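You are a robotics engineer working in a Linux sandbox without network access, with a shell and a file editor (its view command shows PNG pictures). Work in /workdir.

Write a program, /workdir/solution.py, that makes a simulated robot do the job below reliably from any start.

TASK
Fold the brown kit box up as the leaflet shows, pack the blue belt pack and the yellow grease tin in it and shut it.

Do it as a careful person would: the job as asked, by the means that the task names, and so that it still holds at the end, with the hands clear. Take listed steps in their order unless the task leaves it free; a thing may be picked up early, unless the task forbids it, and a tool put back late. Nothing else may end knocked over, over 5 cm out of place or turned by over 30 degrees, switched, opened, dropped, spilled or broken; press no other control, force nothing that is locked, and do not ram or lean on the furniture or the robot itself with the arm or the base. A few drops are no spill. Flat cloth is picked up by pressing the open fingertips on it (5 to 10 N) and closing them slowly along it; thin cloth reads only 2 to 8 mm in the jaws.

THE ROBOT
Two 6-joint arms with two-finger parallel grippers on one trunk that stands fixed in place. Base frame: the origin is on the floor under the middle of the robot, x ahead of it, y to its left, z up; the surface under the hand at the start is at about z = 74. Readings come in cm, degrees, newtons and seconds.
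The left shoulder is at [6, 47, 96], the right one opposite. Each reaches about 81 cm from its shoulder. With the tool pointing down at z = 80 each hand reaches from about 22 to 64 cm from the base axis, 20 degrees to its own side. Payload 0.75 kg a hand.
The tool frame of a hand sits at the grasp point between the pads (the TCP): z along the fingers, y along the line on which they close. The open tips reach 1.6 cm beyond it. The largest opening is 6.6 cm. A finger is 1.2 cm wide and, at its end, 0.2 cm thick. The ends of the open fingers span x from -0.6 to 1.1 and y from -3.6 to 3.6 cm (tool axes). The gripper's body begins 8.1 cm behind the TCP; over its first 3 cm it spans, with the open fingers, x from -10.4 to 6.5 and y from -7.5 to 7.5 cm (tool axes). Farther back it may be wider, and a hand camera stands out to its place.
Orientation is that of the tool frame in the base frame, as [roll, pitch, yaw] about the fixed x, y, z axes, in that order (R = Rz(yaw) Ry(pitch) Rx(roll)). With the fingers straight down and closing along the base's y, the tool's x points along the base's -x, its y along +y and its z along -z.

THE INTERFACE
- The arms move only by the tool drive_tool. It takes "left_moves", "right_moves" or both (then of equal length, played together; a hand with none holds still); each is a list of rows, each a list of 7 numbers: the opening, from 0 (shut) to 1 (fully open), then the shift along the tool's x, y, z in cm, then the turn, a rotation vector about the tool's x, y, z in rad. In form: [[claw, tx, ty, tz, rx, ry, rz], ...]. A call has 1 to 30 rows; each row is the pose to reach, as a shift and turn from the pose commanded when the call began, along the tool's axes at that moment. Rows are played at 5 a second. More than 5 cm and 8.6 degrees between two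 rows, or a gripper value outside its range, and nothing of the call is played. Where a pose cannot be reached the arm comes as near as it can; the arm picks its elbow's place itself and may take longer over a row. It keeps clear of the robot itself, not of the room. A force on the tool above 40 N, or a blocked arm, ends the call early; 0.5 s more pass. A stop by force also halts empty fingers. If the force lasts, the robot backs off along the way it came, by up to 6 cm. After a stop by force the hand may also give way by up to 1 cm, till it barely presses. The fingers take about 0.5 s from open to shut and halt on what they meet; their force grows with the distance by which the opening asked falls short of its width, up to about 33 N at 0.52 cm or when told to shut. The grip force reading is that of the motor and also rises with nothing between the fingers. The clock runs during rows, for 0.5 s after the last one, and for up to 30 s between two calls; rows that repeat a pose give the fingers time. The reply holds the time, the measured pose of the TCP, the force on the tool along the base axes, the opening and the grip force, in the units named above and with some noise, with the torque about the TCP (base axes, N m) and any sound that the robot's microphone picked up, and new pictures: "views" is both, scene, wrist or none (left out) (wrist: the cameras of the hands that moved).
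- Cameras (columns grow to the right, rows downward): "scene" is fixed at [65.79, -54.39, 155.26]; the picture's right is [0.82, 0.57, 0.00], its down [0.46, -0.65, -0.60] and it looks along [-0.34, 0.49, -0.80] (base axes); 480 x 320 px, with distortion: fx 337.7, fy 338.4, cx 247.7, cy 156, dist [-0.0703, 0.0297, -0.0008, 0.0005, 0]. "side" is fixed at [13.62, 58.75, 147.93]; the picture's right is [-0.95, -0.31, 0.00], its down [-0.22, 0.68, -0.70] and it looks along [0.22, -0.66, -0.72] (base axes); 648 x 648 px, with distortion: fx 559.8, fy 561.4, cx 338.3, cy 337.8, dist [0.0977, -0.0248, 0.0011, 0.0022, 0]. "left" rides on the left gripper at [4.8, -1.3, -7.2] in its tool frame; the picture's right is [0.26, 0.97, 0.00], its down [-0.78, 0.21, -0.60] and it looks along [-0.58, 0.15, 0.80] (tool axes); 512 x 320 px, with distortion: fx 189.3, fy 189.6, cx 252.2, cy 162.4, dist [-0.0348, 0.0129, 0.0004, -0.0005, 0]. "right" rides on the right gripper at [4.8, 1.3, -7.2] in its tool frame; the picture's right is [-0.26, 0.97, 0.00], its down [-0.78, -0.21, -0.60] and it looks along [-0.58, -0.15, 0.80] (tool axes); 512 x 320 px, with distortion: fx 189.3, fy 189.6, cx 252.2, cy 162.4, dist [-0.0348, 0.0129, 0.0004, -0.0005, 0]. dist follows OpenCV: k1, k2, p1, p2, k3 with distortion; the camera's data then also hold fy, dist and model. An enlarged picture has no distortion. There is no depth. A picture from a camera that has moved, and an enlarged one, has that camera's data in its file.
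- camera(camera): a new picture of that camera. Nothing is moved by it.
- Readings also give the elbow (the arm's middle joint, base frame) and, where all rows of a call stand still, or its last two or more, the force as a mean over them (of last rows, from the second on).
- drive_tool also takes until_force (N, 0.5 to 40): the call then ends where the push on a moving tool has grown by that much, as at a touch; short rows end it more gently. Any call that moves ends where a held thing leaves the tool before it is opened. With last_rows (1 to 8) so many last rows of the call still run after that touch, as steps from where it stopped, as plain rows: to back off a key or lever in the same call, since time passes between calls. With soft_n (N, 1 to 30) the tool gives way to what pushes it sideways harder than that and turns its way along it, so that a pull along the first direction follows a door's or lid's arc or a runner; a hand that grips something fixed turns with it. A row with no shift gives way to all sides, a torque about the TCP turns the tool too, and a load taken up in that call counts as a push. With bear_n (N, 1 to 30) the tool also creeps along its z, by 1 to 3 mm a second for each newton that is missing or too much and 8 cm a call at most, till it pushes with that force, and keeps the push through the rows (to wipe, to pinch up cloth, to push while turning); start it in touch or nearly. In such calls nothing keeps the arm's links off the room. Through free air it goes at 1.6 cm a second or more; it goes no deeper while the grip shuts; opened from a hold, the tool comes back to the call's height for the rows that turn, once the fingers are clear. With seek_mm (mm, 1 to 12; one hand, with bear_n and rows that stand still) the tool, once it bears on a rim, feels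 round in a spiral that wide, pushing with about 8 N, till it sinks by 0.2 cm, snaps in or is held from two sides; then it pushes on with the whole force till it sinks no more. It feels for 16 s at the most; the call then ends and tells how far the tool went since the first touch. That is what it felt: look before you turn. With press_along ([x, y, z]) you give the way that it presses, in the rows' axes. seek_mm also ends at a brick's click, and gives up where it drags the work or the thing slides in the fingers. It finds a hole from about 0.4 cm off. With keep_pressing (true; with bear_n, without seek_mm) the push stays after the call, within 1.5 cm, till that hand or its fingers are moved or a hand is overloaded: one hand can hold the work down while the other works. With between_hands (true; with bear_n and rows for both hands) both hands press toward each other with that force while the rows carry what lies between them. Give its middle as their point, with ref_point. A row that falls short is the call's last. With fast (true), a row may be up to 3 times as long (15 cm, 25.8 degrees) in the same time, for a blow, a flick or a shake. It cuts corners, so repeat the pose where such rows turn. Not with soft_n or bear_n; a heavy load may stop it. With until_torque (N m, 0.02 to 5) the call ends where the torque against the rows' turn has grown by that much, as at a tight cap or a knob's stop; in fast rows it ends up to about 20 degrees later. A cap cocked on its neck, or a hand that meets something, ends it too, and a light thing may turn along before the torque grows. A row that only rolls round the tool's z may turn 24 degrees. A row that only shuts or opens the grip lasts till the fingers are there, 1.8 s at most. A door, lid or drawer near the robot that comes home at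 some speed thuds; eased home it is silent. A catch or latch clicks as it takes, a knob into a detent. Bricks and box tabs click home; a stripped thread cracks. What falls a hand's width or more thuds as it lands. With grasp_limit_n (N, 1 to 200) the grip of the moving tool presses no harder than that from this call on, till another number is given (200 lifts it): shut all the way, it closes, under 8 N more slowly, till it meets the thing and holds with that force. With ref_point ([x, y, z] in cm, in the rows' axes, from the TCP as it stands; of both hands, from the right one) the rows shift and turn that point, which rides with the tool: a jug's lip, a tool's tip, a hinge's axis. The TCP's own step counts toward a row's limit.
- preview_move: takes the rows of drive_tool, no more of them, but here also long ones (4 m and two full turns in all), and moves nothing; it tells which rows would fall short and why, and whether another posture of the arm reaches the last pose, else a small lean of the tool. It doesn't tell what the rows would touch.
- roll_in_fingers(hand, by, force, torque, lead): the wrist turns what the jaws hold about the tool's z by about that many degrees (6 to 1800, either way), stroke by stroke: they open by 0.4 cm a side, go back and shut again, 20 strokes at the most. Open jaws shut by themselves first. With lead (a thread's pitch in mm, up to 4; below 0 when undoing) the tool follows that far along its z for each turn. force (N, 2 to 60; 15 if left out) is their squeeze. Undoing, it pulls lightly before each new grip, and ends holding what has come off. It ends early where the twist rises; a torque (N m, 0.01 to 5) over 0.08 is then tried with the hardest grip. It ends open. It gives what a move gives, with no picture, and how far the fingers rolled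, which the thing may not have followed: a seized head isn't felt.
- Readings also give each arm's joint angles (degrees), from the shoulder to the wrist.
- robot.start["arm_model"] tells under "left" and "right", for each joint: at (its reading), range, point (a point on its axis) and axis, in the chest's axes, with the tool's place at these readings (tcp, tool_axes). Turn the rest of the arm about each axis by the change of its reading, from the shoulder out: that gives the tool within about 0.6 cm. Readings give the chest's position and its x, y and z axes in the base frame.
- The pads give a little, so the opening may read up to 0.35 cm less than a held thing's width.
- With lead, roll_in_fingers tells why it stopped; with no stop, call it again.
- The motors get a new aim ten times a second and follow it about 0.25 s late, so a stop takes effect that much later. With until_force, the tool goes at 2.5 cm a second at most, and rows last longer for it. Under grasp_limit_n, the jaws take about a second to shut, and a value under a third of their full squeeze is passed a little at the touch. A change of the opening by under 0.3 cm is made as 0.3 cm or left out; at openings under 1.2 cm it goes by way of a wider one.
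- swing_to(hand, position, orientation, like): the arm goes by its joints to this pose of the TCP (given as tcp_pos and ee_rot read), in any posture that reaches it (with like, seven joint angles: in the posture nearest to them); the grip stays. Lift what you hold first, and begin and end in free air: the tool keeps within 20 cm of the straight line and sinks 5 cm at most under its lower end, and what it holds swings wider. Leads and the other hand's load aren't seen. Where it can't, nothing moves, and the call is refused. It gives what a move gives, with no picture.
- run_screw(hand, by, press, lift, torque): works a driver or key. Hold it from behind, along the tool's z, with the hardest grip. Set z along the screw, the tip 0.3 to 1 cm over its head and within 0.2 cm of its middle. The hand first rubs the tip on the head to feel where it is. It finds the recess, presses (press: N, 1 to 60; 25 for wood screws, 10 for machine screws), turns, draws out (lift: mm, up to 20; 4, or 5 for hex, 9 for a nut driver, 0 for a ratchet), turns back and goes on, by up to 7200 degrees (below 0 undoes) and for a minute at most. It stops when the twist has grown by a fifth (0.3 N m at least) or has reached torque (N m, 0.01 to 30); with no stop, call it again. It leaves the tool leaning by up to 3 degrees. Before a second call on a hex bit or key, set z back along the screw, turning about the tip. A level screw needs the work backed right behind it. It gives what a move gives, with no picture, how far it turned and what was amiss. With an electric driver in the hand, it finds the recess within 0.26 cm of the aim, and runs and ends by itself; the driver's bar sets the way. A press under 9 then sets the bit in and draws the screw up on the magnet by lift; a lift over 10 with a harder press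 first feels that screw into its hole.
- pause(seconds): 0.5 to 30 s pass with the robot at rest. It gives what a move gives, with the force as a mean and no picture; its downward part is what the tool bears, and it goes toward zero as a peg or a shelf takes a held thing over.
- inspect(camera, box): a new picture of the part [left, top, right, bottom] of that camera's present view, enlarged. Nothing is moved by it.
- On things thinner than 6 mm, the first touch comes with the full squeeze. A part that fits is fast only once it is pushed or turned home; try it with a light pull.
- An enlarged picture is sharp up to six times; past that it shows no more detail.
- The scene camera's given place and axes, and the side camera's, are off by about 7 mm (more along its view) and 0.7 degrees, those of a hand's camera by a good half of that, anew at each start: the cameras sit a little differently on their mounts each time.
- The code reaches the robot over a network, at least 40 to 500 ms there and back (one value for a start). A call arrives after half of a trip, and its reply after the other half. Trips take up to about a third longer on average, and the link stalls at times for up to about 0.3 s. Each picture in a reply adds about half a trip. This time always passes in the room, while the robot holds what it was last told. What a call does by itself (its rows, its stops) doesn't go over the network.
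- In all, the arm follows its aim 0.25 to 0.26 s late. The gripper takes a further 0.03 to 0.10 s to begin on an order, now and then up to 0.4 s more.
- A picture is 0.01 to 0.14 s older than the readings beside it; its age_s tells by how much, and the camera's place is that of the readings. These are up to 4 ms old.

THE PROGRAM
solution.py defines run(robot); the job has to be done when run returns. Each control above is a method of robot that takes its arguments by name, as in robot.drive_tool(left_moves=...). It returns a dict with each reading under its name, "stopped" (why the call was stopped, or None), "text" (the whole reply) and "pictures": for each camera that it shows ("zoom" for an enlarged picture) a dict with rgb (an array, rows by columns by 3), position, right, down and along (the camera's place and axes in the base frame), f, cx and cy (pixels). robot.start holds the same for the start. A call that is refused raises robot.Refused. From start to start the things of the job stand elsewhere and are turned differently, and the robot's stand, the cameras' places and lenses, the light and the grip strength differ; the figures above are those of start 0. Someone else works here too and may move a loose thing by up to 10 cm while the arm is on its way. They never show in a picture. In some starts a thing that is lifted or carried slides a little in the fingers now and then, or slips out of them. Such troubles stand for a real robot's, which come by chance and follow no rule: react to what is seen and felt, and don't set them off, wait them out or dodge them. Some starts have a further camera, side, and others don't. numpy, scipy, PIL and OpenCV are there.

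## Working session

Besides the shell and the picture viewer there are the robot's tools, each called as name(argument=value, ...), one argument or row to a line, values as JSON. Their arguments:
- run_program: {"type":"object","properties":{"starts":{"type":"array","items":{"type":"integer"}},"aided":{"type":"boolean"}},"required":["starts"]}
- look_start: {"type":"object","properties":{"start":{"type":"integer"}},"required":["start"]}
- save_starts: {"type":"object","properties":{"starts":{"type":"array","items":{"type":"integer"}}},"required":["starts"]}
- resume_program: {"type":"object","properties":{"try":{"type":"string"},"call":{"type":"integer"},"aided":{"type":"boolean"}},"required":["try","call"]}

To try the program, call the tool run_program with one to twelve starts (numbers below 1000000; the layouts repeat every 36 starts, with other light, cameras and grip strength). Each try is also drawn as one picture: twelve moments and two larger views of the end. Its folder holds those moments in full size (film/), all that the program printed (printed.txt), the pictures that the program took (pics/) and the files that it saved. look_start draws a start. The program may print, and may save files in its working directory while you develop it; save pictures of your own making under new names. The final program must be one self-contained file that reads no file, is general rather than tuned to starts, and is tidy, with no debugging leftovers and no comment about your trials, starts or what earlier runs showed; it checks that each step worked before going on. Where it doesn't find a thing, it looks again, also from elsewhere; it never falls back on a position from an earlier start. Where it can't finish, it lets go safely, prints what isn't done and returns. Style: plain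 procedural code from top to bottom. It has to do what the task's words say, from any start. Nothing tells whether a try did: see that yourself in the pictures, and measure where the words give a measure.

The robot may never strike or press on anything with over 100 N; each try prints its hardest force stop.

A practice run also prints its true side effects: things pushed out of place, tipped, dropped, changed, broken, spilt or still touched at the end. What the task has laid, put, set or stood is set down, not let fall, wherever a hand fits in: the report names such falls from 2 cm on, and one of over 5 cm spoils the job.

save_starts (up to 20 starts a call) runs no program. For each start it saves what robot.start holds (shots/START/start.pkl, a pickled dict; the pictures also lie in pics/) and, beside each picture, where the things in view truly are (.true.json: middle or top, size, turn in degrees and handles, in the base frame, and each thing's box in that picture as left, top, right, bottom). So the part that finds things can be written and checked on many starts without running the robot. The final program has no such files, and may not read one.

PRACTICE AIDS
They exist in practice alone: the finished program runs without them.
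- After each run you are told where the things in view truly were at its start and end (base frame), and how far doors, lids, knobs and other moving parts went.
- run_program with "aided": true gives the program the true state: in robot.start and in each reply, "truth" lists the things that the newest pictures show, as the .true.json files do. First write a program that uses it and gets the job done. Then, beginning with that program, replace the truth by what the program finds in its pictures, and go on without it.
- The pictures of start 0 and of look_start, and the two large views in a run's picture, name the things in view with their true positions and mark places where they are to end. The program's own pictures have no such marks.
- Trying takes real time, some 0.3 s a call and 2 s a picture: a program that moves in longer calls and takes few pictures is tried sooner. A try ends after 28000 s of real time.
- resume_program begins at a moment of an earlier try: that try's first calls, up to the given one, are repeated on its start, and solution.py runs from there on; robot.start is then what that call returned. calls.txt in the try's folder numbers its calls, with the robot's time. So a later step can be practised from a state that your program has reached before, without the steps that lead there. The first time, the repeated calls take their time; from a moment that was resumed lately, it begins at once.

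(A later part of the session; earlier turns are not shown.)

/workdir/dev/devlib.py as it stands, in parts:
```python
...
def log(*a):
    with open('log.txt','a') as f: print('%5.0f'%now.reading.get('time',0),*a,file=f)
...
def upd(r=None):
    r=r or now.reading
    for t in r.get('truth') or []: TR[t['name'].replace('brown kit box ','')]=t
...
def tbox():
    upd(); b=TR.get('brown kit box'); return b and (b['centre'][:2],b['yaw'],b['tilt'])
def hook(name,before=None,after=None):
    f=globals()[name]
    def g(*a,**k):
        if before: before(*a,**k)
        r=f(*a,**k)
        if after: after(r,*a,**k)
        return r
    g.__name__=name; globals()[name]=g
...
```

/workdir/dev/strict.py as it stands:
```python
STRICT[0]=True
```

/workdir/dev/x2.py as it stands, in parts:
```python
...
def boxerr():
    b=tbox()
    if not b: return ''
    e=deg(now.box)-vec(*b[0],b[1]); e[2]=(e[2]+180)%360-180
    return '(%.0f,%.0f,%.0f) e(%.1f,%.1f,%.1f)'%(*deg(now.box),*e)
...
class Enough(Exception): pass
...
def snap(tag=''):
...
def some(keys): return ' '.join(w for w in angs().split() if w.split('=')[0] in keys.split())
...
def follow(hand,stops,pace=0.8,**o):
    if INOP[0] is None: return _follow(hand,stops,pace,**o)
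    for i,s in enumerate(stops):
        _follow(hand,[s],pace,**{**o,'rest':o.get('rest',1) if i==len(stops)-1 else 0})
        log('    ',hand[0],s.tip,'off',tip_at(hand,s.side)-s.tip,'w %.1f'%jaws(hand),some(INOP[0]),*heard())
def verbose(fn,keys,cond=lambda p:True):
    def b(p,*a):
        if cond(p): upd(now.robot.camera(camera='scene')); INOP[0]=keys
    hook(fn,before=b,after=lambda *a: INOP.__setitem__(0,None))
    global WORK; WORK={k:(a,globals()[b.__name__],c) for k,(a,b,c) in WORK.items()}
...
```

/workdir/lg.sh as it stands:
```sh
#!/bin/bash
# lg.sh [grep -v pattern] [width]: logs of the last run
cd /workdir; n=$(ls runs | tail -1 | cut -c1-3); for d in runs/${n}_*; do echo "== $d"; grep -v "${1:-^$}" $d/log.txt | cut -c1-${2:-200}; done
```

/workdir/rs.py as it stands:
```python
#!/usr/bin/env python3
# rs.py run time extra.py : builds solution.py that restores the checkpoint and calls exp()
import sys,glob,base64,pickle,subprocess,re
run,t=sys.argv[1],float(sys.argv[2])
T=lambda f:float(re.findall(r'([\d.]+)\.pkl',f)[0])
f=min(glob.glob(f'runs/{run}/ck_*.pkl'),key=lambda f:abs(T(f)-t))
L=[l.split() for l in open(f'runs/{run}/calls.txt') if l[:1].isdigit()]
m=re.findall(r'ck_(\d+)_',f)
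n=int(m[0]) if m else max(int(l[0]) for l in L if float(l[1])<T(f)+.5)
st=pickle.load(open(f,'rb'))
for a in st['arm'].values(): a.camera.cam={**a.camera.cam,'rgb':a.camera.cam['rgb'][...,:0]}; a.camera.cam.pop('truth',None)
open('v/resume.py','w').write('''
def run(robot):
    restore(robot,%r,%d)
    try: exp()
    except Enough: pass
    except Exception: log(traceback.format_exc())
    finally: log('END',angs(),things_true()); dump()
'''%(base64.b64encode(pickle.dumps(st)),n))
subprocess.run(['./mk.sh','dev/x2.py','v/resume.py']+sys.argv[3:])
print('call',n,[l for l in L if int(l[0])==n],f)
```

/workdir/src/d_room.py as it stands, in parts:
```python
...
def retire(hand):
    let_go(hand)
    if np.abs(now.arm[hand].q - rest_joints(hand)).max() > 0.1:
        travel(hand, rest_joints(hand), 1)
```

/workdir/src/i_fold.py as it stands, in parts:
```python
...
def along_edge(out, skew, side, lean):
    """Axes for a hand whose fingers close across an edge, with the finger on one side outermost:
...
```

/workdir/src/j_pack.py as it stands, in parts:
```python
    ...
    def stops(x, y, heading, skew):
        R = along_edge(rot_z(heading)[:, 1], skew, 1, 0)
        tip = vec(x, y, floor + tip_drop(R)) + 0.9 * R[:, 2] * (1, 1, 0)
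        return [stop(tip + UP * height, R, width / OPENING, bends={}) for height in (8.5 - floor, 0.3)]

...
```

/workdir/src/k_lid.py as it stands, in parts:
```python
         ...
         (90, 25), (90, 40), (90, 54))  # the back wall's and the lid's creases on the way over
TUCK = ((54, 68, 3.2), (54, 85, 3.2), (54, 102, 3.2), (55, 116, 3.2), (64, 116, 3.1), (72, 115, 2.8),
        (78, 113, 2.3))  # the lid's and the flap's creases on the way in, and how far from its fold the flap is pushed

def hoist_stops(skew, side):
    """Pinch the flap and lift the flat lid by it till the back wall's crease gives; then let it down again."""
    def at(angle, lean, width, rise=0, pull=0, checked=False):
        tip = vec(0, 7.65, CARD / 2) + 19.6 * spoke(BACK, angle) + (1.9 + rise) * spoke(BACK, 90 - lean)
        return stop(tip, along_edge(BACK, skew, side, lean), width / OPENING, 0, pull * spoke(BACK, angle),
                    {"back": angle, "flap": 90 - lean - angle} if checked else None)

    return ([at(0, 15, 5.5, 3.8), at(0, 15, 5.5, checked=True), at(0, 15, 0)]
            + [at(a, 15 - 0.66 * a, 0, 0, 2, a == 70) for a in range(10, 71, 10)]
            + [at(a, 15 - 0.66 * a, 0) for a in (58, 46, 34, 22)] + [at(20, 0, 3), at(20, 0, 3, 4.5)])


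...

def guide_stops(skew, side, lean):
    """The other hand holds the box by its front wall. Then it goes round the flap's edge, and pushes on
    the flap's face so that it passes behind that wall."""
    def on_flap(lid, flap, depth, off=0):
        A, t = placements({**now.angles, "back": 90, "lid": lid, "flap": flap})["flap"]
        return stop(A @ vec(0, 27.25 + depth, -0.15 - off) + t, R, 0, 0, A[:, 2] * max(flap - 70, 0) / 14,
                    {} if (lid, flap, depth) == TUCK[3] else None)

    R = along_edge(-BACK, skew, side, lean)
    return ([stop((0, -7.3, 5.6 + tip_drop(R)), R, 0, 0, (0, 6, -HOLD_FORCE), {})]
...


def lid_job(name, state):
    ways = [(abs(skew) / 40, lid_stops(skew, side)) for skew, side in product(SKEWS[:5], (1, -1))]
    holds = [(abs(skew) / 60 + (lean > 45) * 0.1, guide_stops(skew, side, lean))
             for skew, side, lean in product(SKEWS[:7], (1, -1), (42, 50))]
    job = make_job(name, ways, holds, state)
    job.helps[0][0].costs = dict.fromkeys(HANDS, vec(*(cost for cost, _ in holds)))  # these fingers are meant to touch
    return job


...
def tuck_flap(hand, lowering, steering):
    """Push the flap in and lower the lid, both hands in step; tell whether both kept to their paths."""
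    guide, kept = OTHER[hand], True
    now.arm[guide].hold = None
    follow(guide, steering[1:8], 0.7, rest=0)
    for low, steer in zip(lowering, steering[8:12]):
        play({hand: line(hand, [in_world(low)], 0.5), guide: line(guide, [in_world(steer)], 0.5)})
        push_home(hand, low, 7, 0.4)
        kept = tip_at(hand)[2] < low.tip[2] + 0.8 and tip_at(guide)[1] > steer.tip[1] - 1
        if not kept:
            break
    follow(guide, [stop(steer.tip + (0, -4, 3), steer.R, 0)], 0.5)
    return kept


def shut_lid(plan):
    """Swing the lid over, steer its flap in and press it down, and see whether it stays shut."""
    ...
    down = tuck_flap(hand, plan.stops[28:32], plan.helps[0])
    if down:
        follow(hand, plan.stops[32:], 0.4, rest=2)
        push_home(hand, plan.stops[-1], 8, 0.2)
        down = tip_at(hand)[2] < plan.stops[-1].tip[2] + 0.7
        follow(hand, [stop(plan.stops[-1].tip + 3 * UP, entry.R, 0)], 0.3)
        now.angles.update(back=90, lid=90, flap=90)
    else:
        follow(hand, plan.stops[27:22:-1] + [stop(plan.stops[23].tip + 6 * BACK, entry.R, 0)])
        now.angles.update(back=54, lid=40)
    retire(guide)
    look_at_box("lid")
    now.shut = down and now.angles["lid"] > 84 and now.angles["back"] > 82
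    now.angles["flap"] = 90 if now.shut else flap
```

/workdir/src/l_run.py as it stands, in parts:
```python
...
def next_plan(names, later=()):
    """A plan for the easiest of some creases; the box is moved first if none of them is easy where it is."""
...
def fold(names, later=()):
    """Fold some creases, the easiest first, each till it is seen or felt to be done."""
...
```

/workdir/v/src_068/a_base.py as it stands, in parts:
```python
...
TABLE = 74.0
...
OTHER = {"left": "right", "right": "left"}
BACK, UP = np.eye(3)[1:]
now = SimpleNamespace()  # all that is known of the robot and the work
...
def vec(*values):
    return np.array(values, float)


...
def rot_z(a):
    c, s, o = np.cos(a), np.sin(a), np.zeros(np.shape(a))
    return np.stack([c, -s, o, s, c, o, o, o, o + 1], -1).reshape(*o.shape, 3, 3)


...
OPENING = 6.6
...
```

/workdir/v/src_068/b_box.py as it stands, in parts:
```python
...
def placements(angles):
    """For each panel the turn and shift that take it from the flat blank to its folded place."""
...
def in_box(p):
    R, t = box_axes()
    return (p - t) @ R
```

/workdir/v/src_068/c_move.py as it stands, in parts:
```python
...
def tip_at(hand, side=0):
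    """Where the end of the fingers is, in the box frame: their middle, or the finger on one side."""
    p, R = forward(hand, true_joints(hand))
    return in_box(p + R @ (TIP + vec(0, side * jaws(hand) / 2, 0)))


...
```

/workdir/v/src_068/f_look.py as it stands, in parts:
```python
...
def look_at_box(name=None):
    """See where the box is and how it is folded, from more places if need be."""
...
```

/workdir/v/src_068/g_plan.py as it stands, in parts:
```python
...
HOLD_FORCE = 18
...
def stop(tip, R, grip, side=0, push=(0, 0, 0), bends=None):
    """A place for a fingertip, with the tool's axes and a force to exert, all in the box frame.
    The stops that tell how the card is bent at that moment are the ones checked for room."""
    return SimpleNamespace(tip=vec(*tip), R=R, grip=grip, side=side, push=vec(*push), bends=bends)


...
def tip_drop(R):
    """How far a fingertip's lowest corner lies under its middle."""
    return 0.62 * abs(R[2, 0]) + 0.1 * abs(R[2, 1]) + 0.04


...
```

```bash
cd /workdir; ./lg.sh
```

```text
== runs/071_start32
 1022 held [-0.31  0.19] tilt 0 [ 0.    0.84 10.89] [-0.05 -7.44  5.76] BW=90 LID=51 FL=69
 1025 (-7.3, 5.9) [-0.31  0.19] tilt 0 [ 0.    0.81 10.84] [-0.05 -7.4   5.74] BW=90 LID=52 FL=69
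 1026 (-7.3, 6.5) [-0.33 -0.03] tilt 3 [ 0.01  0.83 10.79] [ 0.   -7.3   6.47] BW=90 LID=55 FL=69
 1028 (-7.3, 6.5) [-0.36  0.06] tilt 3 [ 0.02  0.82 10.78] [-0.04 -7.26  6.52] BW=90 LID=56 FL=69
 1030 (-7.3, 6.5) [-0.36  0.06] tilt 3 [ 0.02  0.81 10.77] [-0.04 -7.26  6.54] BW=90 LID=56 FL=69
 1032 (-8.3, 7.2) [-0.48 -1.28] tilt 6 [-0.07  0.64 10.79] [-0.19 -8.35  7.21] BW=90 LID=54 FL=69
 1034 (-9.5, 7.5) [-0.46 -2.67] tilt 7 [-0.07  0.63 10.79] [-0.18 -9.57  7.54] BW=89 LID=50 FL=69
 1036 (-11, 7.5) [-0.45 -4.06] tilt 7 [-0.07  0.62 10.78] [ -0.19 -10.96   7.64] BW=86 LID=47 FL=69
 1037 (-11, 7.5) [-0.41 -4.16] tilt 7 [-0.07  0.61 10.77] [ -0.19 -10.98   7.64] BW=86 LID=47 FL=69
 1040 (-11.3, 10) [-0.36 -5.64] tilt 17 [-0.07  0.61 10.75] [ -0.16 -11.37   9.93] BW=87 LID=46 FL=69
 1042 (-11.5, 14) [-0.1  -8.99] tilt 38 [-0.06  0.64 10.74] [ -0.1  -11.58  14.1 ] BW=85 LID=44 FL=69
 1042 END LS=90 RS=91 LB=89 RB=89 FW=90 WT=90 IW=89 BW=85 LID=44 LW=94 RW=100 FL=69 [([27.8, -9.0, 78.4], -109.0, 38), ([35.2, -9.5, 76.8], 98.0, 38)]
```

```bash
cd /workdir; python3 - <<'P'
def sub(f,a,b):
    s=open(f).read(); assert s.count(a)==1,(f,a,s.count(a)); open(f,'w').write(s.replace(a,b))
f='src/k_lid.py'
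sub(f,'''    R = along_edge(-BACK, skew, side, lean)
    return ([stop((0, -7.3, 5.6 + tip_drop(R)), R, 0, 0, (0, 6, -HOLD_FORCE), {})]
            + [stop((0, y, z), R, 0, bends={} if z > 11 else None) for y, z in ((-7.4, 6.1), (-11, 7.5), (-11.5, 14))]
            + [on_flap(*TUCK[0], 3)] + [on_flap(*row) for row in TUCK] + [stop((0, -9.5, 8.3), R, 0)])''',
'''    R = along_edge(-BACK, skew, side, lean)
    ajar = 1 / OPENING  # shut fingertips would keep hold of the wall's edge
    return ([stop((0, -7.3, 5.6 + tip_drop(R)), R, 0, 0, (0, 6, -HOLD_FORCE), {})]
            + [stop((0, y, z), R, ajar) for y, z in ((-7.4, 6.2), (-7.8, 7), (-11, 8))]
            + [stop((0, -11.5, 14), R, 0, bends={}), on_flap(*TUCK[0], 3)] + [on_flap(*row) for row in TUCK])''')
sub(f,'''    follow(guide, steering[1:8], 0.7, rest=0)
    for low, steer in zip(lowering, steering[8:12]):''','''    follow(guide, steering[1:2], rest=4)
    follow(guide, steering[2:9], 0.7, rest=0)
    for low, steer in zip(lowering, steering[9:]):''')
sub(f,'''    follow(guide, [stop(steer.tip + (0, -4, 3), steer.R, 0)], 0.5)''','''    follow(guide, [stop(steer.tip + (0, -4.5, 3.5), steer.R, 0 if kept else 0.3)], 0.5)''')
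sub(f,'''plan.stops[23].tip + 6 * BACK, entry.R, 0)])''','''plan.stops[23].tip + 12 * BACK, entry.R, 0)])''')
sub(f,'''    retire(guide)
    look_at_box("lid")''','''    retire(guide)
    retire(hand)
    look_at_box("lid")''')
P
cat > dev/y6.py <<'P'
def tell(tag):
    upd(now.robot.camera(camera='scene')); b=tbox(); log(tag,b and in_box(vec(*b[0],TABLE))[:2],'tilt',b and b[2],tip_at('left'),tip_at('right'),some('BW LID FL'))
def exp():
    def st(r,h,s,*a):
        if INOP[0]: tell('     home')
    hook('push_home',after=st)
    hook('tuck_flap',before=lambda *a:INOP.__setitem__(0,'BW LID FL'),after=lambda r,*a:(snap(),log(r,boxerr())))
    if now.angles['back']>13:
        plan=next_plan(['lid']); plan.helps[0][0]=now.arm[OTHER[plan.hand]].hold
        shut_lid(plan)
    else: fold(['lid'])
P
./rs.py 070_start32 1008 dev/y6.py dev/strict.py
```

```text
call 397 [['397', '1008.3', 's', 'camera']] runs/070_start32/ck_397_1008.pkl
```

resume_program(
  try="070_start32",
  call=397,
  aided=true,
)

```text
start 32: the program ran to its end; ended at 1037 s after 16 calls; force stops 1, the hardest at 40 N; side effects: kit box lid is still touched; picture: runs/072_start32/film.png
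truly, at the start (base frame, cm): brown kit box middle [34.8, 1.3, 74.1], turned 15.0 degrees; blue belt pack middle [35.4, -36.8, 75.0], turned 112.0 degrees; brown kit box inside top [34.8, 1.4, 74.3], turned 15.0 degrees; yellow grease tin middle [40.2, -22.2, 75.0], turned 121.0 degrees; brown kit box left side middle [23.4, -1.7, 74.1], turned to 0.0 degrees (shut 90.0, open 0.0); brown kit box left back ear middle [20.8, 8.2, 74.1], turned to 0.0 degrees (shut 90.0, open 0.0); brown kit box back wall middle [32.2, 11.3, 74.1], turned to -0.0 degrees (shut 90.0, open 0.0); brown kit box inner wall middle [39.0, -14.4, 74.1], turned to -0.0 degrees (shut 90.0, open 0.0); brown kit box left front ear middle [26.1, -11.7, 74.1], turned to -0.0 degrees (shut 90.0, open 0.0); brown kit box front wall middle [37.5, -8.7, 74.1], turned to -0.0 degrees (shut 90.0, open 0.0); brown kit box wall top middle [38.3, -11.6, 74.1], turned to -0.0 degrees (shut 90.0, open 0.0); brown kit box right side middle [46.3, 4.3, 74.1], turned to 0.0 degrees (shut 90.0, open 0.0); brown kit box left lid wing middle [19.3, 18.3, 74.1], turned to 0.0 degrees (shut 90.0, open 0.0); brown kit box lid middle [29.7, 20.7, 74.1], turned to 0.0 degrees (shut 90.0, open 0.0); brown kit box right back ear middle [43.6, 14.2, 74.1], turned to 0.0 degrees (shut 90.0, open 0.0); brown kit box right front ear middle [48.9, -5.6, 74.1], turned to -0.0 degrees (shut 90.0, open 0.0)
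truly, at the end (base frame, cm): brown kit box middle [30.0, -13.4, 74.1], turned -21.0 degrees; blue belt pack middle [27.6, -10.4, 75.3], turned -108.0 degrees; brown kit box inside top [30.1, -13.2, 74.3], turned -21.0 degrees; yellow grease tin middle [35.1, -10.2, 75.3], turned 90.0 degrees; brown kit box lid middle [33.9, -3.1, 85.5], turned to 38.5 degrees (shut 90.0, open 0.0); brown kit box lid flap middle [33.2, -5.0, 93.4], turned to 67.9 degrees (shut 90.0, open 0.0); brown kit box right lid wing middle [41.0, -7.9, 85.8], turned to 99.6 degrees (shut 90.0, open 0.0); brown kit box left lid wing middle [25.2, -2.0, 85.8], turned to 93.6 degrees (shut 90.0, open 0.0); brown kit box back wall middle [33.4, -4.7, 76.2], turned to 51.5 degrees (shut 90.0, open 0.0); brown kit box right back ear middle [38.4, -8.6, 76.7], turned to 88.6 degrees (shut 90.0, open 0.0); brown kit box left back ear middle [26.8, -4.2, 76.8], turned to 88.3 degrees (shut 90.0, open 0.0); brown kit box wall top middle [27.4, -20.2, 79.5], turned to 82.7 degrees (shut 90.0, open 0.0); brown kit box right side middle [38.6, -16.6, 76.8], turned to 91.1 degrees (shut 90.0, open 0.0); brown kit box left side middle [21.5, -10.1, 76.8], turned to 89.7 degrees (shut 90.0, open 0.0); brown kit box inner wall middle [27.6, -19.9, 76.9], turned to 96.5 degrees (shut 90.0, open 0.0); brown kit box front wall middle [27.3, -20.6, 76.8], turned to 89.5 degrees (shut 90.0, open 0.0)
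truly, parts that move: brown kit box left side turns from 90 (shut) to 0 (open) degrees: 0 at the start, 0 to 89.7 on the way, 89.7 at the end; brown kit box left back ear turns from 90 (shut) to 0 (open) degrees: 0 at the start, 0 to 90 on the way, 88.3 at the end; brown kit box back wall turns from 90 (shut) to 0 (open) degrees: -0 at the start, -0 to 90.5 on the way, 51.5 at the end; brown kit box inner wall turns from 90 (shut) to 0 (open) degrees: -0 at the start, -0 to 96.5 on the way, 96.5 at the end; brown kit box left front ear turns from 90 (shut) to 0 (open) degrees: -0 at the start, -0 to -0 on the way, -0 at the end; brown kit box front wall turns from 90 (shut) to 0 (open) degrees: -0 at the start, -0 to 90.6 on the way, 89.5 at the end; brown kit box wall top turns from 90 (shut) to 0 (open) degrees: -0 at the start, -0 to 93.6 on the way, 82.7 at the end; brown kit box right side turns from 90 (shut) to 0 (open) degrees: 0 at the start, 0 to 91.1 on the way, 91.1 at the end
```

```bash
cd /workdir; ./lg.sh
```

```text
== runs/072_start32
 1025      r [ 0.  -7.4  6.2] off [-0.08 -0.02 -0.03] w 1.0 BW=90 LID=51 FL=69
 1026      r [ 0.  -7.8  7. ] off [-0.14 -0.05 -0.02] w 1.0 BW=90 LID=52 FL=69
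 1027      r [  0. -11.   8.] off [-0.2   0.    0.07] w 1.0 BW=87 LID=41 FL=69
 1030      r [  0.  -11.5  14. ] off [-0.15 -0.16 -0.07] w 0.0 BW=87 LID=39 FL=69
 1032      r [ 0.   -8.37 14.96] off [ 0.07 -0.3  -0.09] w 0.0 BW=90 LID=54 FL=69
 1033      r [ 0.   -6.78 12.42] off [0.1  1.33 3.47] w 0.0 BW=90 LID=70 FL=69
 1036 Traceback (most recent call last):
  File "solution.py", line 2178, in run
    try: exp()
         ~~~^^
  File "solution.py", line 2191, in exp
    shut_lid(plan)
    ~~~~~~~~^^^^^^
  File "solution.py", line 2054, in g
    r=f(*a,**k)
  File "solution.py", line 1902, in shut_lid
    down = tuck_flap(hand, plan.stops[28:32], plan.helps[0])
  File "solution.py", line 2054, in g
    r=f(*a,**k)
  File "solution.py", line 1874, in tuck_flap
    follow(guide, steering[2:9], 0.7, rest=0)
    ~~~~~~^^^^^^^^^^^^^^^^^^^^^^^^^^^^^^^^^^^
  File "solution.py", line 2148, in follow
    _follow(hand,[s],pace,**{**o,'rest':o.get('rest',1) if i==len(stops)-1 else 0})
    ~~~~~~~^^^^^^^^^^^^^^^^^^^^^^^^^^^^^^^^^^^^^^^^^^^^^^^^^^^^^^^^^^^^^^^^^^^^^^^^
  File "solution.py", line 1248, in follow
    play({hand: line(hand, [in_world(s) for s in stops], pace)}, **options)
    ~~~~^^^^^^^^^^^^^^^^^^^^^^^^^^^^^^^^^^^^^^^^^^^^^^^^^^^^^^^^^^^^^^^^^^^
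  File "solution.py", line 2139, in play
    try: return _play(*a,**k)
                ~~~~~^^^^^^^^
  File "solution.py", line 349, in play
    raise Trouble("a hand was " + why)
<run_path>.Trouble: a hand was stopped in row 2 (right hand): the force on the tool passed its limit at 40 N (the readings are from after the stop); the commanded pose is now the measured one
 1036 END LS=90 RS=91 LB=90 RB=90 FW=90 WT=83 IW=96 BW=88 LID=67 LW=94 RW=100 FL=68 [([28.8, -6.6, 79.3], -109.0, 56), ([36.0, -7.8, 77.0], 102.0, 54)]
```

```bash
cd /workdir; python3 - <<'P'
def sub(f,a,b):
    s=open(f).read(); assert s.count(a)==1,(f,a,s.count(a)); open(f,'w').write(s.replace(a,b))
f='src/k_lid.py'
s=open(f).read()
a=s.index('def guide_stops'); b=s.index('def lid_job')
s=s[:a]+'''def guide_stops(skew, side, lean):
    """The other hand holds the box by its front wall, with the fingertips across it so that they stay out of its
    seams. Then it goes round the flap's edge, and pushes on the flap's face so that it passes behind that wall."""
    def on_flap(lid, flap, depth, off=0):
        A, t = placements({**now.angles, "back": 90, "lid": lid, "flap": flap})["flap"]
        tip = A @ vec(0, 27.25 + depth, 0) + t - (tip_drop(A.T @ R) + off) * A[:, 2] - np.sign(flap - 85) * 0.3 * UP
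        return stop(tip, R, 0, 0, A[:, 2] * max(flap - 70, 0) / 14, {} if (lid, flap, depth) == TUCK[3] else None)

    R = along_edge(-BACK, skew, side, lean) @ rot_z(np.pi / 2)
    return ([stop((0, -6.9, 5.6 + tip_drop(R)), R, 0, 0, (0, 4, -15), {})]
            + [stop((0, y, z), R, 0) for y, z in ((-7, 6.5), (-7.5, 7.3), (-11, 8))]
            + [stop((0, -11.8, 14), R, 0, bends={}), on_flap(*TUCK[0], 3)] + [on_flap(*row) for row in TUCK])


'''+s[b:]
open(f,'w').write(s)
sub(f," - np.sign(flap - 85) * 0.3 * UP","")
sub(f,'(64, 116, 3.1), (72, 115, 2.8),\n        (78, 113, 2.3))','(64, 116, 3.1), (72, 115, 2.8),\n        (78, 109, 2.3))')
sub(f,'''    follow(guide, steering[1:2], rest=4)
    follow(guide, steering[2:9], 0.7, rest=0)''','''    follow(guide, steering[1:9], 0.7, rest=0)''')
sub(f,'steer.R, 0 if kept else 0.3)]','steer.R, 0)]')
sub(f,'(1, -1), (42, 50))','(1, -1), (38, 46))')
sub(f,'(lean > 45) * 0.1','(lean < 45) * 0.1')
P
sed -i "s/plan=next_plan(\['lid'\]); plan.helps\[0\]\[0\]=now.arm\[OTHER\[plan.hand\]\].hold/raise Enough()/" dev/y6.py; ./rs.py 068_start32 962 dev/y6.py dev/strict.py
```

```text
call 380 [['380', '961.7', 's', 'camera']] runs/068_start32/ck_380_962.pkl
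```

resume_program(
  try="068_start32",
  call=380,
  aided=true,
)

```text
start 32: the program ran to its end; ended at 1068 s after 51 calls; force stops 0; side effects: none; picture: runs/073_start32/film.png
truly, at the start (base frame, cm): brown kit box middle [34.8, 1.3, 74.1], turned 15.0 degrees; blue belt pack middle [35.4, -36.8, 75.0], turned 112.0 degrees; brown kit box inside top [34.8, 1.4, 74.3], turned 15.0 degrees; yellow grease tin middle [40.2, -22.2, 75.0], turned 121.0 degrees; brown kit box left side middle [23.4, -1.7, 74.1], turned to 0.0 degrees (shut 90.0, open 0.0); brown kit box left back ear middle [20.8, 8.2, 74.1], turned to 0.0 degrees (shut 90.0, open 0.0); brown kit box back wall middle [32.2, 11.3, 74.1], turned to -0.0 degrees (shut 90.0, open 0.0); brown kit box inner wall middle [39.0, -14.4, 74.1], turned to -0.0 degrees (shut 90.0, open 0.0); brown kit box left front ear middle [26.1, -11.7, 74.1], turned to -0.0 degrees (shut 90.0, open 0.0); brown kit box front wall middle [37.5, -8.7, 74.1], turned to -0.0 degrees (shut 90.0, open 0.0); brown kit box wall top middle [38.3, -11.6, 74.1], turned to -0.0 degrees (shut 90.0, open 0.0); brown kit box right side middle [46.3, 4.3, 74.1], turned to 0.0 degrees (shut 90.0, open 0.0); brown kit box left lid wing middle [19.3, 18.3, 74.1], turned to 0.0 degrees (shut 90.0, open 0.0); brown kit box lid middle [29.7, 20.7, 74.1], turned to 0.0 degrees (shut 90.0, open 0.0); brown kit box right back ear middle [43.6, 14.2, 74.1], turned to 0.0 degrees (shut 90.0, open 0.0); brown kit box right front ear middle [48.9, -5.6, 74.1], turned to -0.0 degrees (shut 90.0, open 0.0)
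truly, at the end (base frame, cm): brown kit box middle [33.1, -4.1, 74.1], turned -21.0 degrees; blue belt pack middle [30.0, -2.6, 75.3], turned -110.0 degrees; brown kit box inside top [33.2, -3.9, 74.3], turned -21.0 degrees; yellow grease tin middle [36.5, -5.3, 75.3], turned 94.0 degrees; brown kit box wall top middle [30.5, -10.9, 79.4], turned to 93.5 degrees (shut 90.0, open 0.0); brown kit box left front ear middle [24.7, -8.7, 76.8], turned to 89.6 degrees (shut 90.0, open 0.0); brown kit box left lid wing middle [25.3, -0.6, 77.3], turned to 92.8 degrees (shut 90.0, open 0.0); brown kit box left side middle [24.6, -0.8, 76.8], turned to 89.7 degrees (shut 90.0, open 0.0); brown kit box lid flap middle [30.8, -10.2, 77.1], turned to 86.8 degrees (shut 90.0, open 0.0); brown kit box front wall middle [30.4, -11.3, 76.8], turned to 89.5 degrees (shut 90.0, open 0.0); brown kit box inner wall middle [30.6, -10.6, 76.8], turned to 85.7 degrees (shut 90.0, open 0.0); brown kit box lid middle [33.4, -3.4, 79.4], turned to 92.9 degrees (shut 90.0, open 0.0); brown kit box left back ear middle [30.0, 5.0, 76.8], turned to 89.5 degrees (shut 90.0, open 0.0); brown kit box back wall middle [36.0, 3.1, 76.8], turned to 87.7 degrees (shut 90.0, open 0.0); brown kit box right lid wing middle [41.1, -6.8, 77.4], turned to 99.0 degrees (shut 90.0, open 0.0); brown kit box right side middle [41.6, -7.4, 76.8], turned to 91.1 degrees (shut 90.0, open 0.0)
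truly, parts that move: brown kit box left side turns from 90 (shut) to 0 (open) degrees: 0 at the start, 0 to 89.7 on the way, 89.7 at the end; brown kit box left back ear turns from 90 (shut) to 0 (open) degrees: 0 at the start, 0 to 90 on the way, 89.5 at the end; brown kit box back wall turns from 90 (shut) to 0 (open) degrees: -0 at the start, -0 to 90.5 on the way, 87.7 at the end; brown kit box inner wall turns from 90 (shut) to 0 (open) degrees: -0 at the start, -0 to 85.8 on the way, 85.7 at the end; brown kit box left front ear turns from 90 (shut) to 0 (open) degrees: -0 at the start, -0 to 89.6 on the way, 89.6 at the end; brown kit box front wall turns from 90 (shut) to 0 (open) degrees: -0 at the start, -0 to 89.6 on the way, 89.5 at the end; brown kit box wall top turns from 90 (shut) to 0 (open) degrees: -0 at the start, -0 to 93.6 on the way, 93.5 at the end; brown kit box right side turns from 90 (shut) to 0 (open) degrees: 0 at the start, 0 to 91.2 on the way, 91.1 at the end
```

```bash
cd /workdir; ./lg.sh
```

```text
== runs/073_start32
  962 PLAN lid l 1.4 (0,28.7) (-0,-0.3) 0 hold (0,-6.9) (-0.4,0.7)
 1006   lift LS=90 RS=91 LB=90 RB=90 FW=90 WT=94 IW=86 BW=16 LW=94 RW=100 FL=70 | LS=90 RS=90 LF=90 RF=90 LB=91 RB=91 FW=90 WT=90 IW=90 BW=18 LW=94 RW=99 FL=70
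 1022      r [ 0.  -7.   6.5] off [-0.05  0.03  0.09] w 0.0 BW=90 LID=50 FL=70
 1023      r [ 0.  -7.5  7.3] off [-0.23  0.12  0.21] w 0.0 BW=90 LID=50 FL=70
 1025      r [  0. -11.   8.] off [-0.13  0.08  0.3 ] w 0.0 BW=90 LID=50 FL=70
 1027      r [  0.  -11.8  14. ] off [-0.11 -0.02  0.19] w 0.0 BW=90 LID=50 FL=70
 1029      r [ 0.   -8.42 15.03] off [-0.03 -0.16 -0.12] w 0.0 BW=90 LID=50 FL=70
 1031      r [ 0.   -6.83 12.49] off [-0.05 -0.16 -0.1 ] w 0.0 BW=90 LID=50 FL=81
 1032      r [ 0.   -6.21 11.62] off [-0.01 -0.11 -0.02] w 0.0 BW=90 LID=51 FL=96
 1033      r [ 0.   -5.61 11.12] off [ 0.04 -0.13 -0.19] w 0.0 BW=87 LID=54 FL=107
 1034      home [-0.36 -0.49] tilt 0 [ 0.07  0.71 10.57] [-0.05 -5.15 10.52] BW=85 LID=59 FL=116
 1036      home [-0.44 -0.3 ] tilt 0 [0.04 0.14 9.4 ] [-0.1  -5.77  8.65] BW=85 LID=68 FL=115
 1039      home [-0.4   0.15] tilt 0 [ 0.05 -0.35  8.17] [-0.18 -6.19  7.09] BW=86 LID=77 FL=111
 1042      home [-0.51  0.42] tilt 0 [-0.11 -0.68  7.31] [-0.13 -6.66  6.09] BW=87 LID=83 FL=93
 1046      r [  0.   -11.24   9.56] off [-0.16  0.07  0.2 ] w 0.0 BW=87 LID=83 FL=93
 1046 True (33,-5,-22) e(0.3,-0.6,-0.8)
 1047      l [ 0.   -0.86  6.76] off [-0.16 -0.03 -0.22] w 0.0 BW=87 LID=87 FL=91
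 1049      l [ 0.   -0.95  5.86] off [-0.18  0.06 -0.28] w 0.0 BW=88 LID=93 FL=87
 1051      home [-0.51  0.42] tilt 0 [ 0.04 -1.09  5.75] [ -0.18 -11.25   9.78] BW=88 LID=93 FL=87
 1054      l [ 0.   -0.95  8.86] off [ 0.1  -0.08  0.12] w 0.0 BW=88 LID=93 FL=87
 1068 DONE lid LS=90/90 RS=91/90 LF=90/90 RF=0/90 LB=90/91 RB=90/91 FW=90/90 WT=94/90 IW=86/90 BW=88/85 LID=93/93 LW=93/94 RW=99/99 FL=87/90 (33,-4,-22) e(0.2,-0.2,-0.8)
 1068 END LS=90 RS=91 LF=90 LB=90 RB=90 FW=90 WT=94 IW=86 BW=88 LID=93 LW=93 RW=99 FL=87 [([30.0, -2.6, 75.3], -110.0, 0), ([36.5, -5.3, 75.3], 94.0, 0)]
```

```bash
cd /workdir; sed -i 's/0, 0, 2, a == 70) for a in range(10, 71, 10)\]/0, 0, 2, a == 75) for a in np.linspace(12, 75, 7)]/; s/for a in (58, 46, 34, 22)/for a in (62, 49, 36, 23)/' src/k_lid.py; grep -n "a == 75" src/k_lid.py; cat > dev/y4.py <<'P'
def exp():
    verbose('lock_front','FW WT IW')
    fold(['front'],['front'])
P
./rs.py 068_start25 528 dev/y4.py dev/strict.py
```

```text
18:            + [at(a, 15 - 0.66 * a, 0, 0, 2, a == 75) for a in np.linspace(12, 75, 7)]
call 211 [['211', '528.3', 's', 'camera']] runs/068_start25/ck_211_528.pkl
```

resume_program(
  try="068_start25",
  call=211,
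  aided=true,
)

```text
start 25: the program ran to its end; ended at 618 s after 51 calls; force stops 0; side effects: none; picture: runs/074_start25/film.png
truly, at the start (base frame, cm): brown kit box middle [39.1, 0.1, 74.1], turned 5.0 degrees; blue belt pack middle [40.2, -23.3, 75.0], turned -13.0 degrees; brown kit box inside top [39.1, 0.2, 74.3], turned 5.0 degrees; yellow grease tin middle [42.7, -32.7, 75.0], turned 32.0 degrees; brown kit box back wall middle [38.2, 10.3, 74.1], turned to -0.0 degrees (shut 90.0, open 0.0); brown kit box left side middle [27.4, -1.0, 74.1], turned to 0.0 degrees (shut 90.0, open 0.0); brown kit box left back ear middle [26.4, 9.2, 74.1], turned to 0.0 degrees (shut 90.0, open 0.0); brown kit box front wall middle [40.1, -10.2, 74.1], turned to -0.0 degrees (shut 90.0, open 0.0); brown kit box lid middle [37.3, 20.1, 74.1], turned to 0.0 degrees (shut 90.0, open 0.0); brown kit box right side middle [50.9, 1.2, 74.1], turned to 0.0 degrees (shut 90.0, open 0.0); brown kit box right back ear middle [49.9, 11.4, 74.1], turned to 0.0 degrees (shut 90.0, open 0.0); brown kit box left front ear middle [28.3, -11.2, 74.1], turned to -0.0 degrees (shut 90.0, open 0.0); brown kit box left lid wing middle [26.5, 19.4, 74.1], turned to 0.0 degrees (shut 90.0, open 0.0); brown kit box wall top middle [40.4, -13.2, 74.1], turned to -0.0 degrees (shut 90.0, open 0.0); brown kit box inner wall middle [40.6, -16.1, 74.1], turned to -0.0 degrees (shut 90.0, open 0.0); brown kit box right lid wing middle [47.9, 21.4, 74.1], turned to 0.0 degrees (shut 90.0, open 0.0)
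truly, at the end (base frame, cm): brown kit box middle [33.3, 2.9, 74.1], turned -22.0 degrees; blue belt pack middle [40.2, -23.3, 75.0], turned -13.0 degrees; brown kit box inside top [33.4, 3.0, 74.3], turned -22.0 degrees; yellow grease tin middle [42.7, -32.7, 75.0], turned 32.0 degrees; brown kit box inner wall middle [31.6, -1.5, 81.3], turned to 52.2 degrees (shut 90.0, open 0.0); brown kit box left front ear middle [19.7, -1.6, 77.1], turned to 50.3 degrees (shut 90.0, open 0.0); brown kit box wall top middle [30.7, -3.7, 79.8], turned to 3.5 degrees (shut 90.0, open 0.0); brown kit box front wall middle [30.6, -4.0, 76.8], turned to 95.9 degrees (shut 90.0, open 0.0); brown kit box left side middle [22.5, 7.2, 74.9], turned to 16.5 degrees (shut 90.0, open 0.0); brown kit box left back ear middle [25.9, 13.7, 77.7], turned to 90.0 degrees (shut 90.0, open 0.0); brown kit box right front ear middle [40.2, -9.7, 77.1], turned to 50.3 degrees (shut 90.0, open 0.0); brown kit box left lid wing middle [30.9, 25.9, 74.2], turned to 0.4 degrees (shut 90.0, open 0.0); brown kit box back wall middle [37.1, 12.5, 74.2], turned to 0.1 degrees (shut 90.0, open 0.0); brown kit box right side middle [44.2, -1.4, 74.9], turned to 16.6 degrees (shut 90.0, open 0.0); brown kit box right back ear middle [46.1, 5.7, 77.7], turned to 90.5 degrees (shut 90.0, open 0.0); brown kit box lid flap middle [44.2, 30.3, 74.2], turned to 0.2 degrees (shut 90.0, open 0.0)
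truly, parts that move: brown kit box back wall turns from 90 (shut) to 0 (open) degrees: -0 at the start, -0.2 to 3.4 on the way, 0.1 at the end; brown kit box left side turns from 90 (shut) to 0 (open) degrees: 0 at the start, 0 to 161.5 on the way, 16.5 at the end; brown kit box left back ear turns from 90 (shut) to 0 (open) degrees: 0 at the start, -78.9 to 172 on the way, 90 at the end; brown kit box front wall turns from 90 (shut) to 0 (open) degrees: -0 at the start, -0.1 to 140.9 on the way, 95.9 at the end; brown kit box lid turns from 90 (shut) to 0 (open) degrees: 0 at the start, -0.4 to 0.1 on the way, -0.1 at the end; brown kit box right side turns from 90 (shut) to 0 (open) degrees: 0 at the start, 0 to 159.4 on the way, 16.6 at the end; brown kit box right back ear turns from 90 (shut) to 0 (open) degrees: 0 at the start, -66.8 to 172 on the way, 90.5 at the end; brown kit box left front ear turns from 90 (shut) to 0 (open) degrees: -0 at the start, -78.9 to 172 on the way, 50.3 at the end
```

```bash
cd /workdir; ./lg.sh
```

```text
== runs/074_start25
  528 PLAN front r 2.2 (0,-15) (-0.4,0.4) 1 hold (0,5.5) (0.1,-0.7)
  533      r [  0.   -14.97   1.81] off [0.08 0.06 0.14] w 0.6 FW=31 WT=5 IW=57
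  534      r [  0.   -12.57   1.81] off [ 0.08 -0.64  0.13] w 0.4 FW=30 WT=5 IW=59
  535      r [  0.   -11.51   3.19] off [0.08 0.23 0.75] w 0.6 FW=56 WT=5 IW=57
  536      r [  0.   -10.05   4.15] off [0.06 0.19 0.44] w 0.6 FW=72 WT=5 IW=57
  538      r [ 0.   -8.36  4.59] off [0.07 0.05 0.04] w 0.6 FW=87 WT=5 IW=57
  539      r [ 0.   -8.    5.91] off [-0.04 -0.08 -0.24] w 2.4 FW=89 WT=5 IW=57
  540      r [ 0.   -6.6   6.61] off [-0.01 -0.84 -0.64] w 3.1 FW=94 WT=5 IW=57
  541      r [ 0.   -4.7   6.31] off [ 0.08 -1.19 -1.08] w 4.1 FW=112 WT=5 IW=57
  545      r [ 0.   -4.4   4.91] off [ 0.14 -0.42 -0.13] w 4.2 FW=124 WT=5 IW=57
  546      r [ 0.  -4.8  3.5] off [0.15 0.34 1.03] w 3.6 FW=129 WT=5 IW=57
  551      r [ 0.   -5.3   2.59] off [0.12 1.09 1.66] w 2.9 FW=134 WT=5 IW=57
  556      r [ 0.   -5.2   1.09] off [0.14 1.42 2.65] w 2.9 FW=141 WT=4 IW=52
  557      r [ 0.   -5.3   2.59] off [ 0.08 -0.02  0.5 ] w 2.9 FW=135 WT=4 IW=52
  558      r [ 0.  -4.8  3.5] off [ 0.06 -0.64 -0.44] w 3.4 FW=133 WT=4 IW=52
  559      r [ 0.   -4.4   4.91] off [-0.08 -0.48 -0.58] w 3.8 FW=128 WT=4 IW=52
  561      r [ 0.   -4.7   6.31] off [-0.   -0.19 -0.38] w 4.1 FW=116 WT=4 IW=52
  562      r [ 0.   -6.6   6.61] off [-0.02  0.19  0.08] w 3.2 FW=107 WT=4 IW=52
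  563      r [ 0.   -8.    5.91] off [-0.12  0.22  0.25] w 2.4 FW=102 WT=4 IW=52
  565      r [  0.   -12.     9.91] off [-0.11 -0.    0.  ] w 2.1 FW=97 WT=4 IW=52
  569   read_box failed 0 right front share 0.32 59 [48.   30.   30.   24.86]
  575   read_box failed 1 right front share 0.25 42 [90.   45.   45.   61.48]
  590   read_box failed 2 right front share 0.54 97 [84.   35.   35.   50.05]
  596   read_box failed 3 left front share 0.59 180 [84.   35.   35.    7.48]
  604   read_box failed 4 left front share 0.69 236 [90.   30.   30.   44.74]
  617 FAILED front LS=16/27 RS=17/80 LF=50/90 RF=50/90 LB=90/89 RB=90/91 FW=96/84 WT=4/41 IW=52/26 (34,4,-22) e(0.4,1.1,0.2)
  617 END LS=16 RS=17 LF=50 RF=50 LB=90 RB=90 FW=96 WT=4 IW=52 [([40.2, -23.3, 75.0], -13.0, 0), ([42.7, -32.7, 75.0], 32.0, 0)]
```

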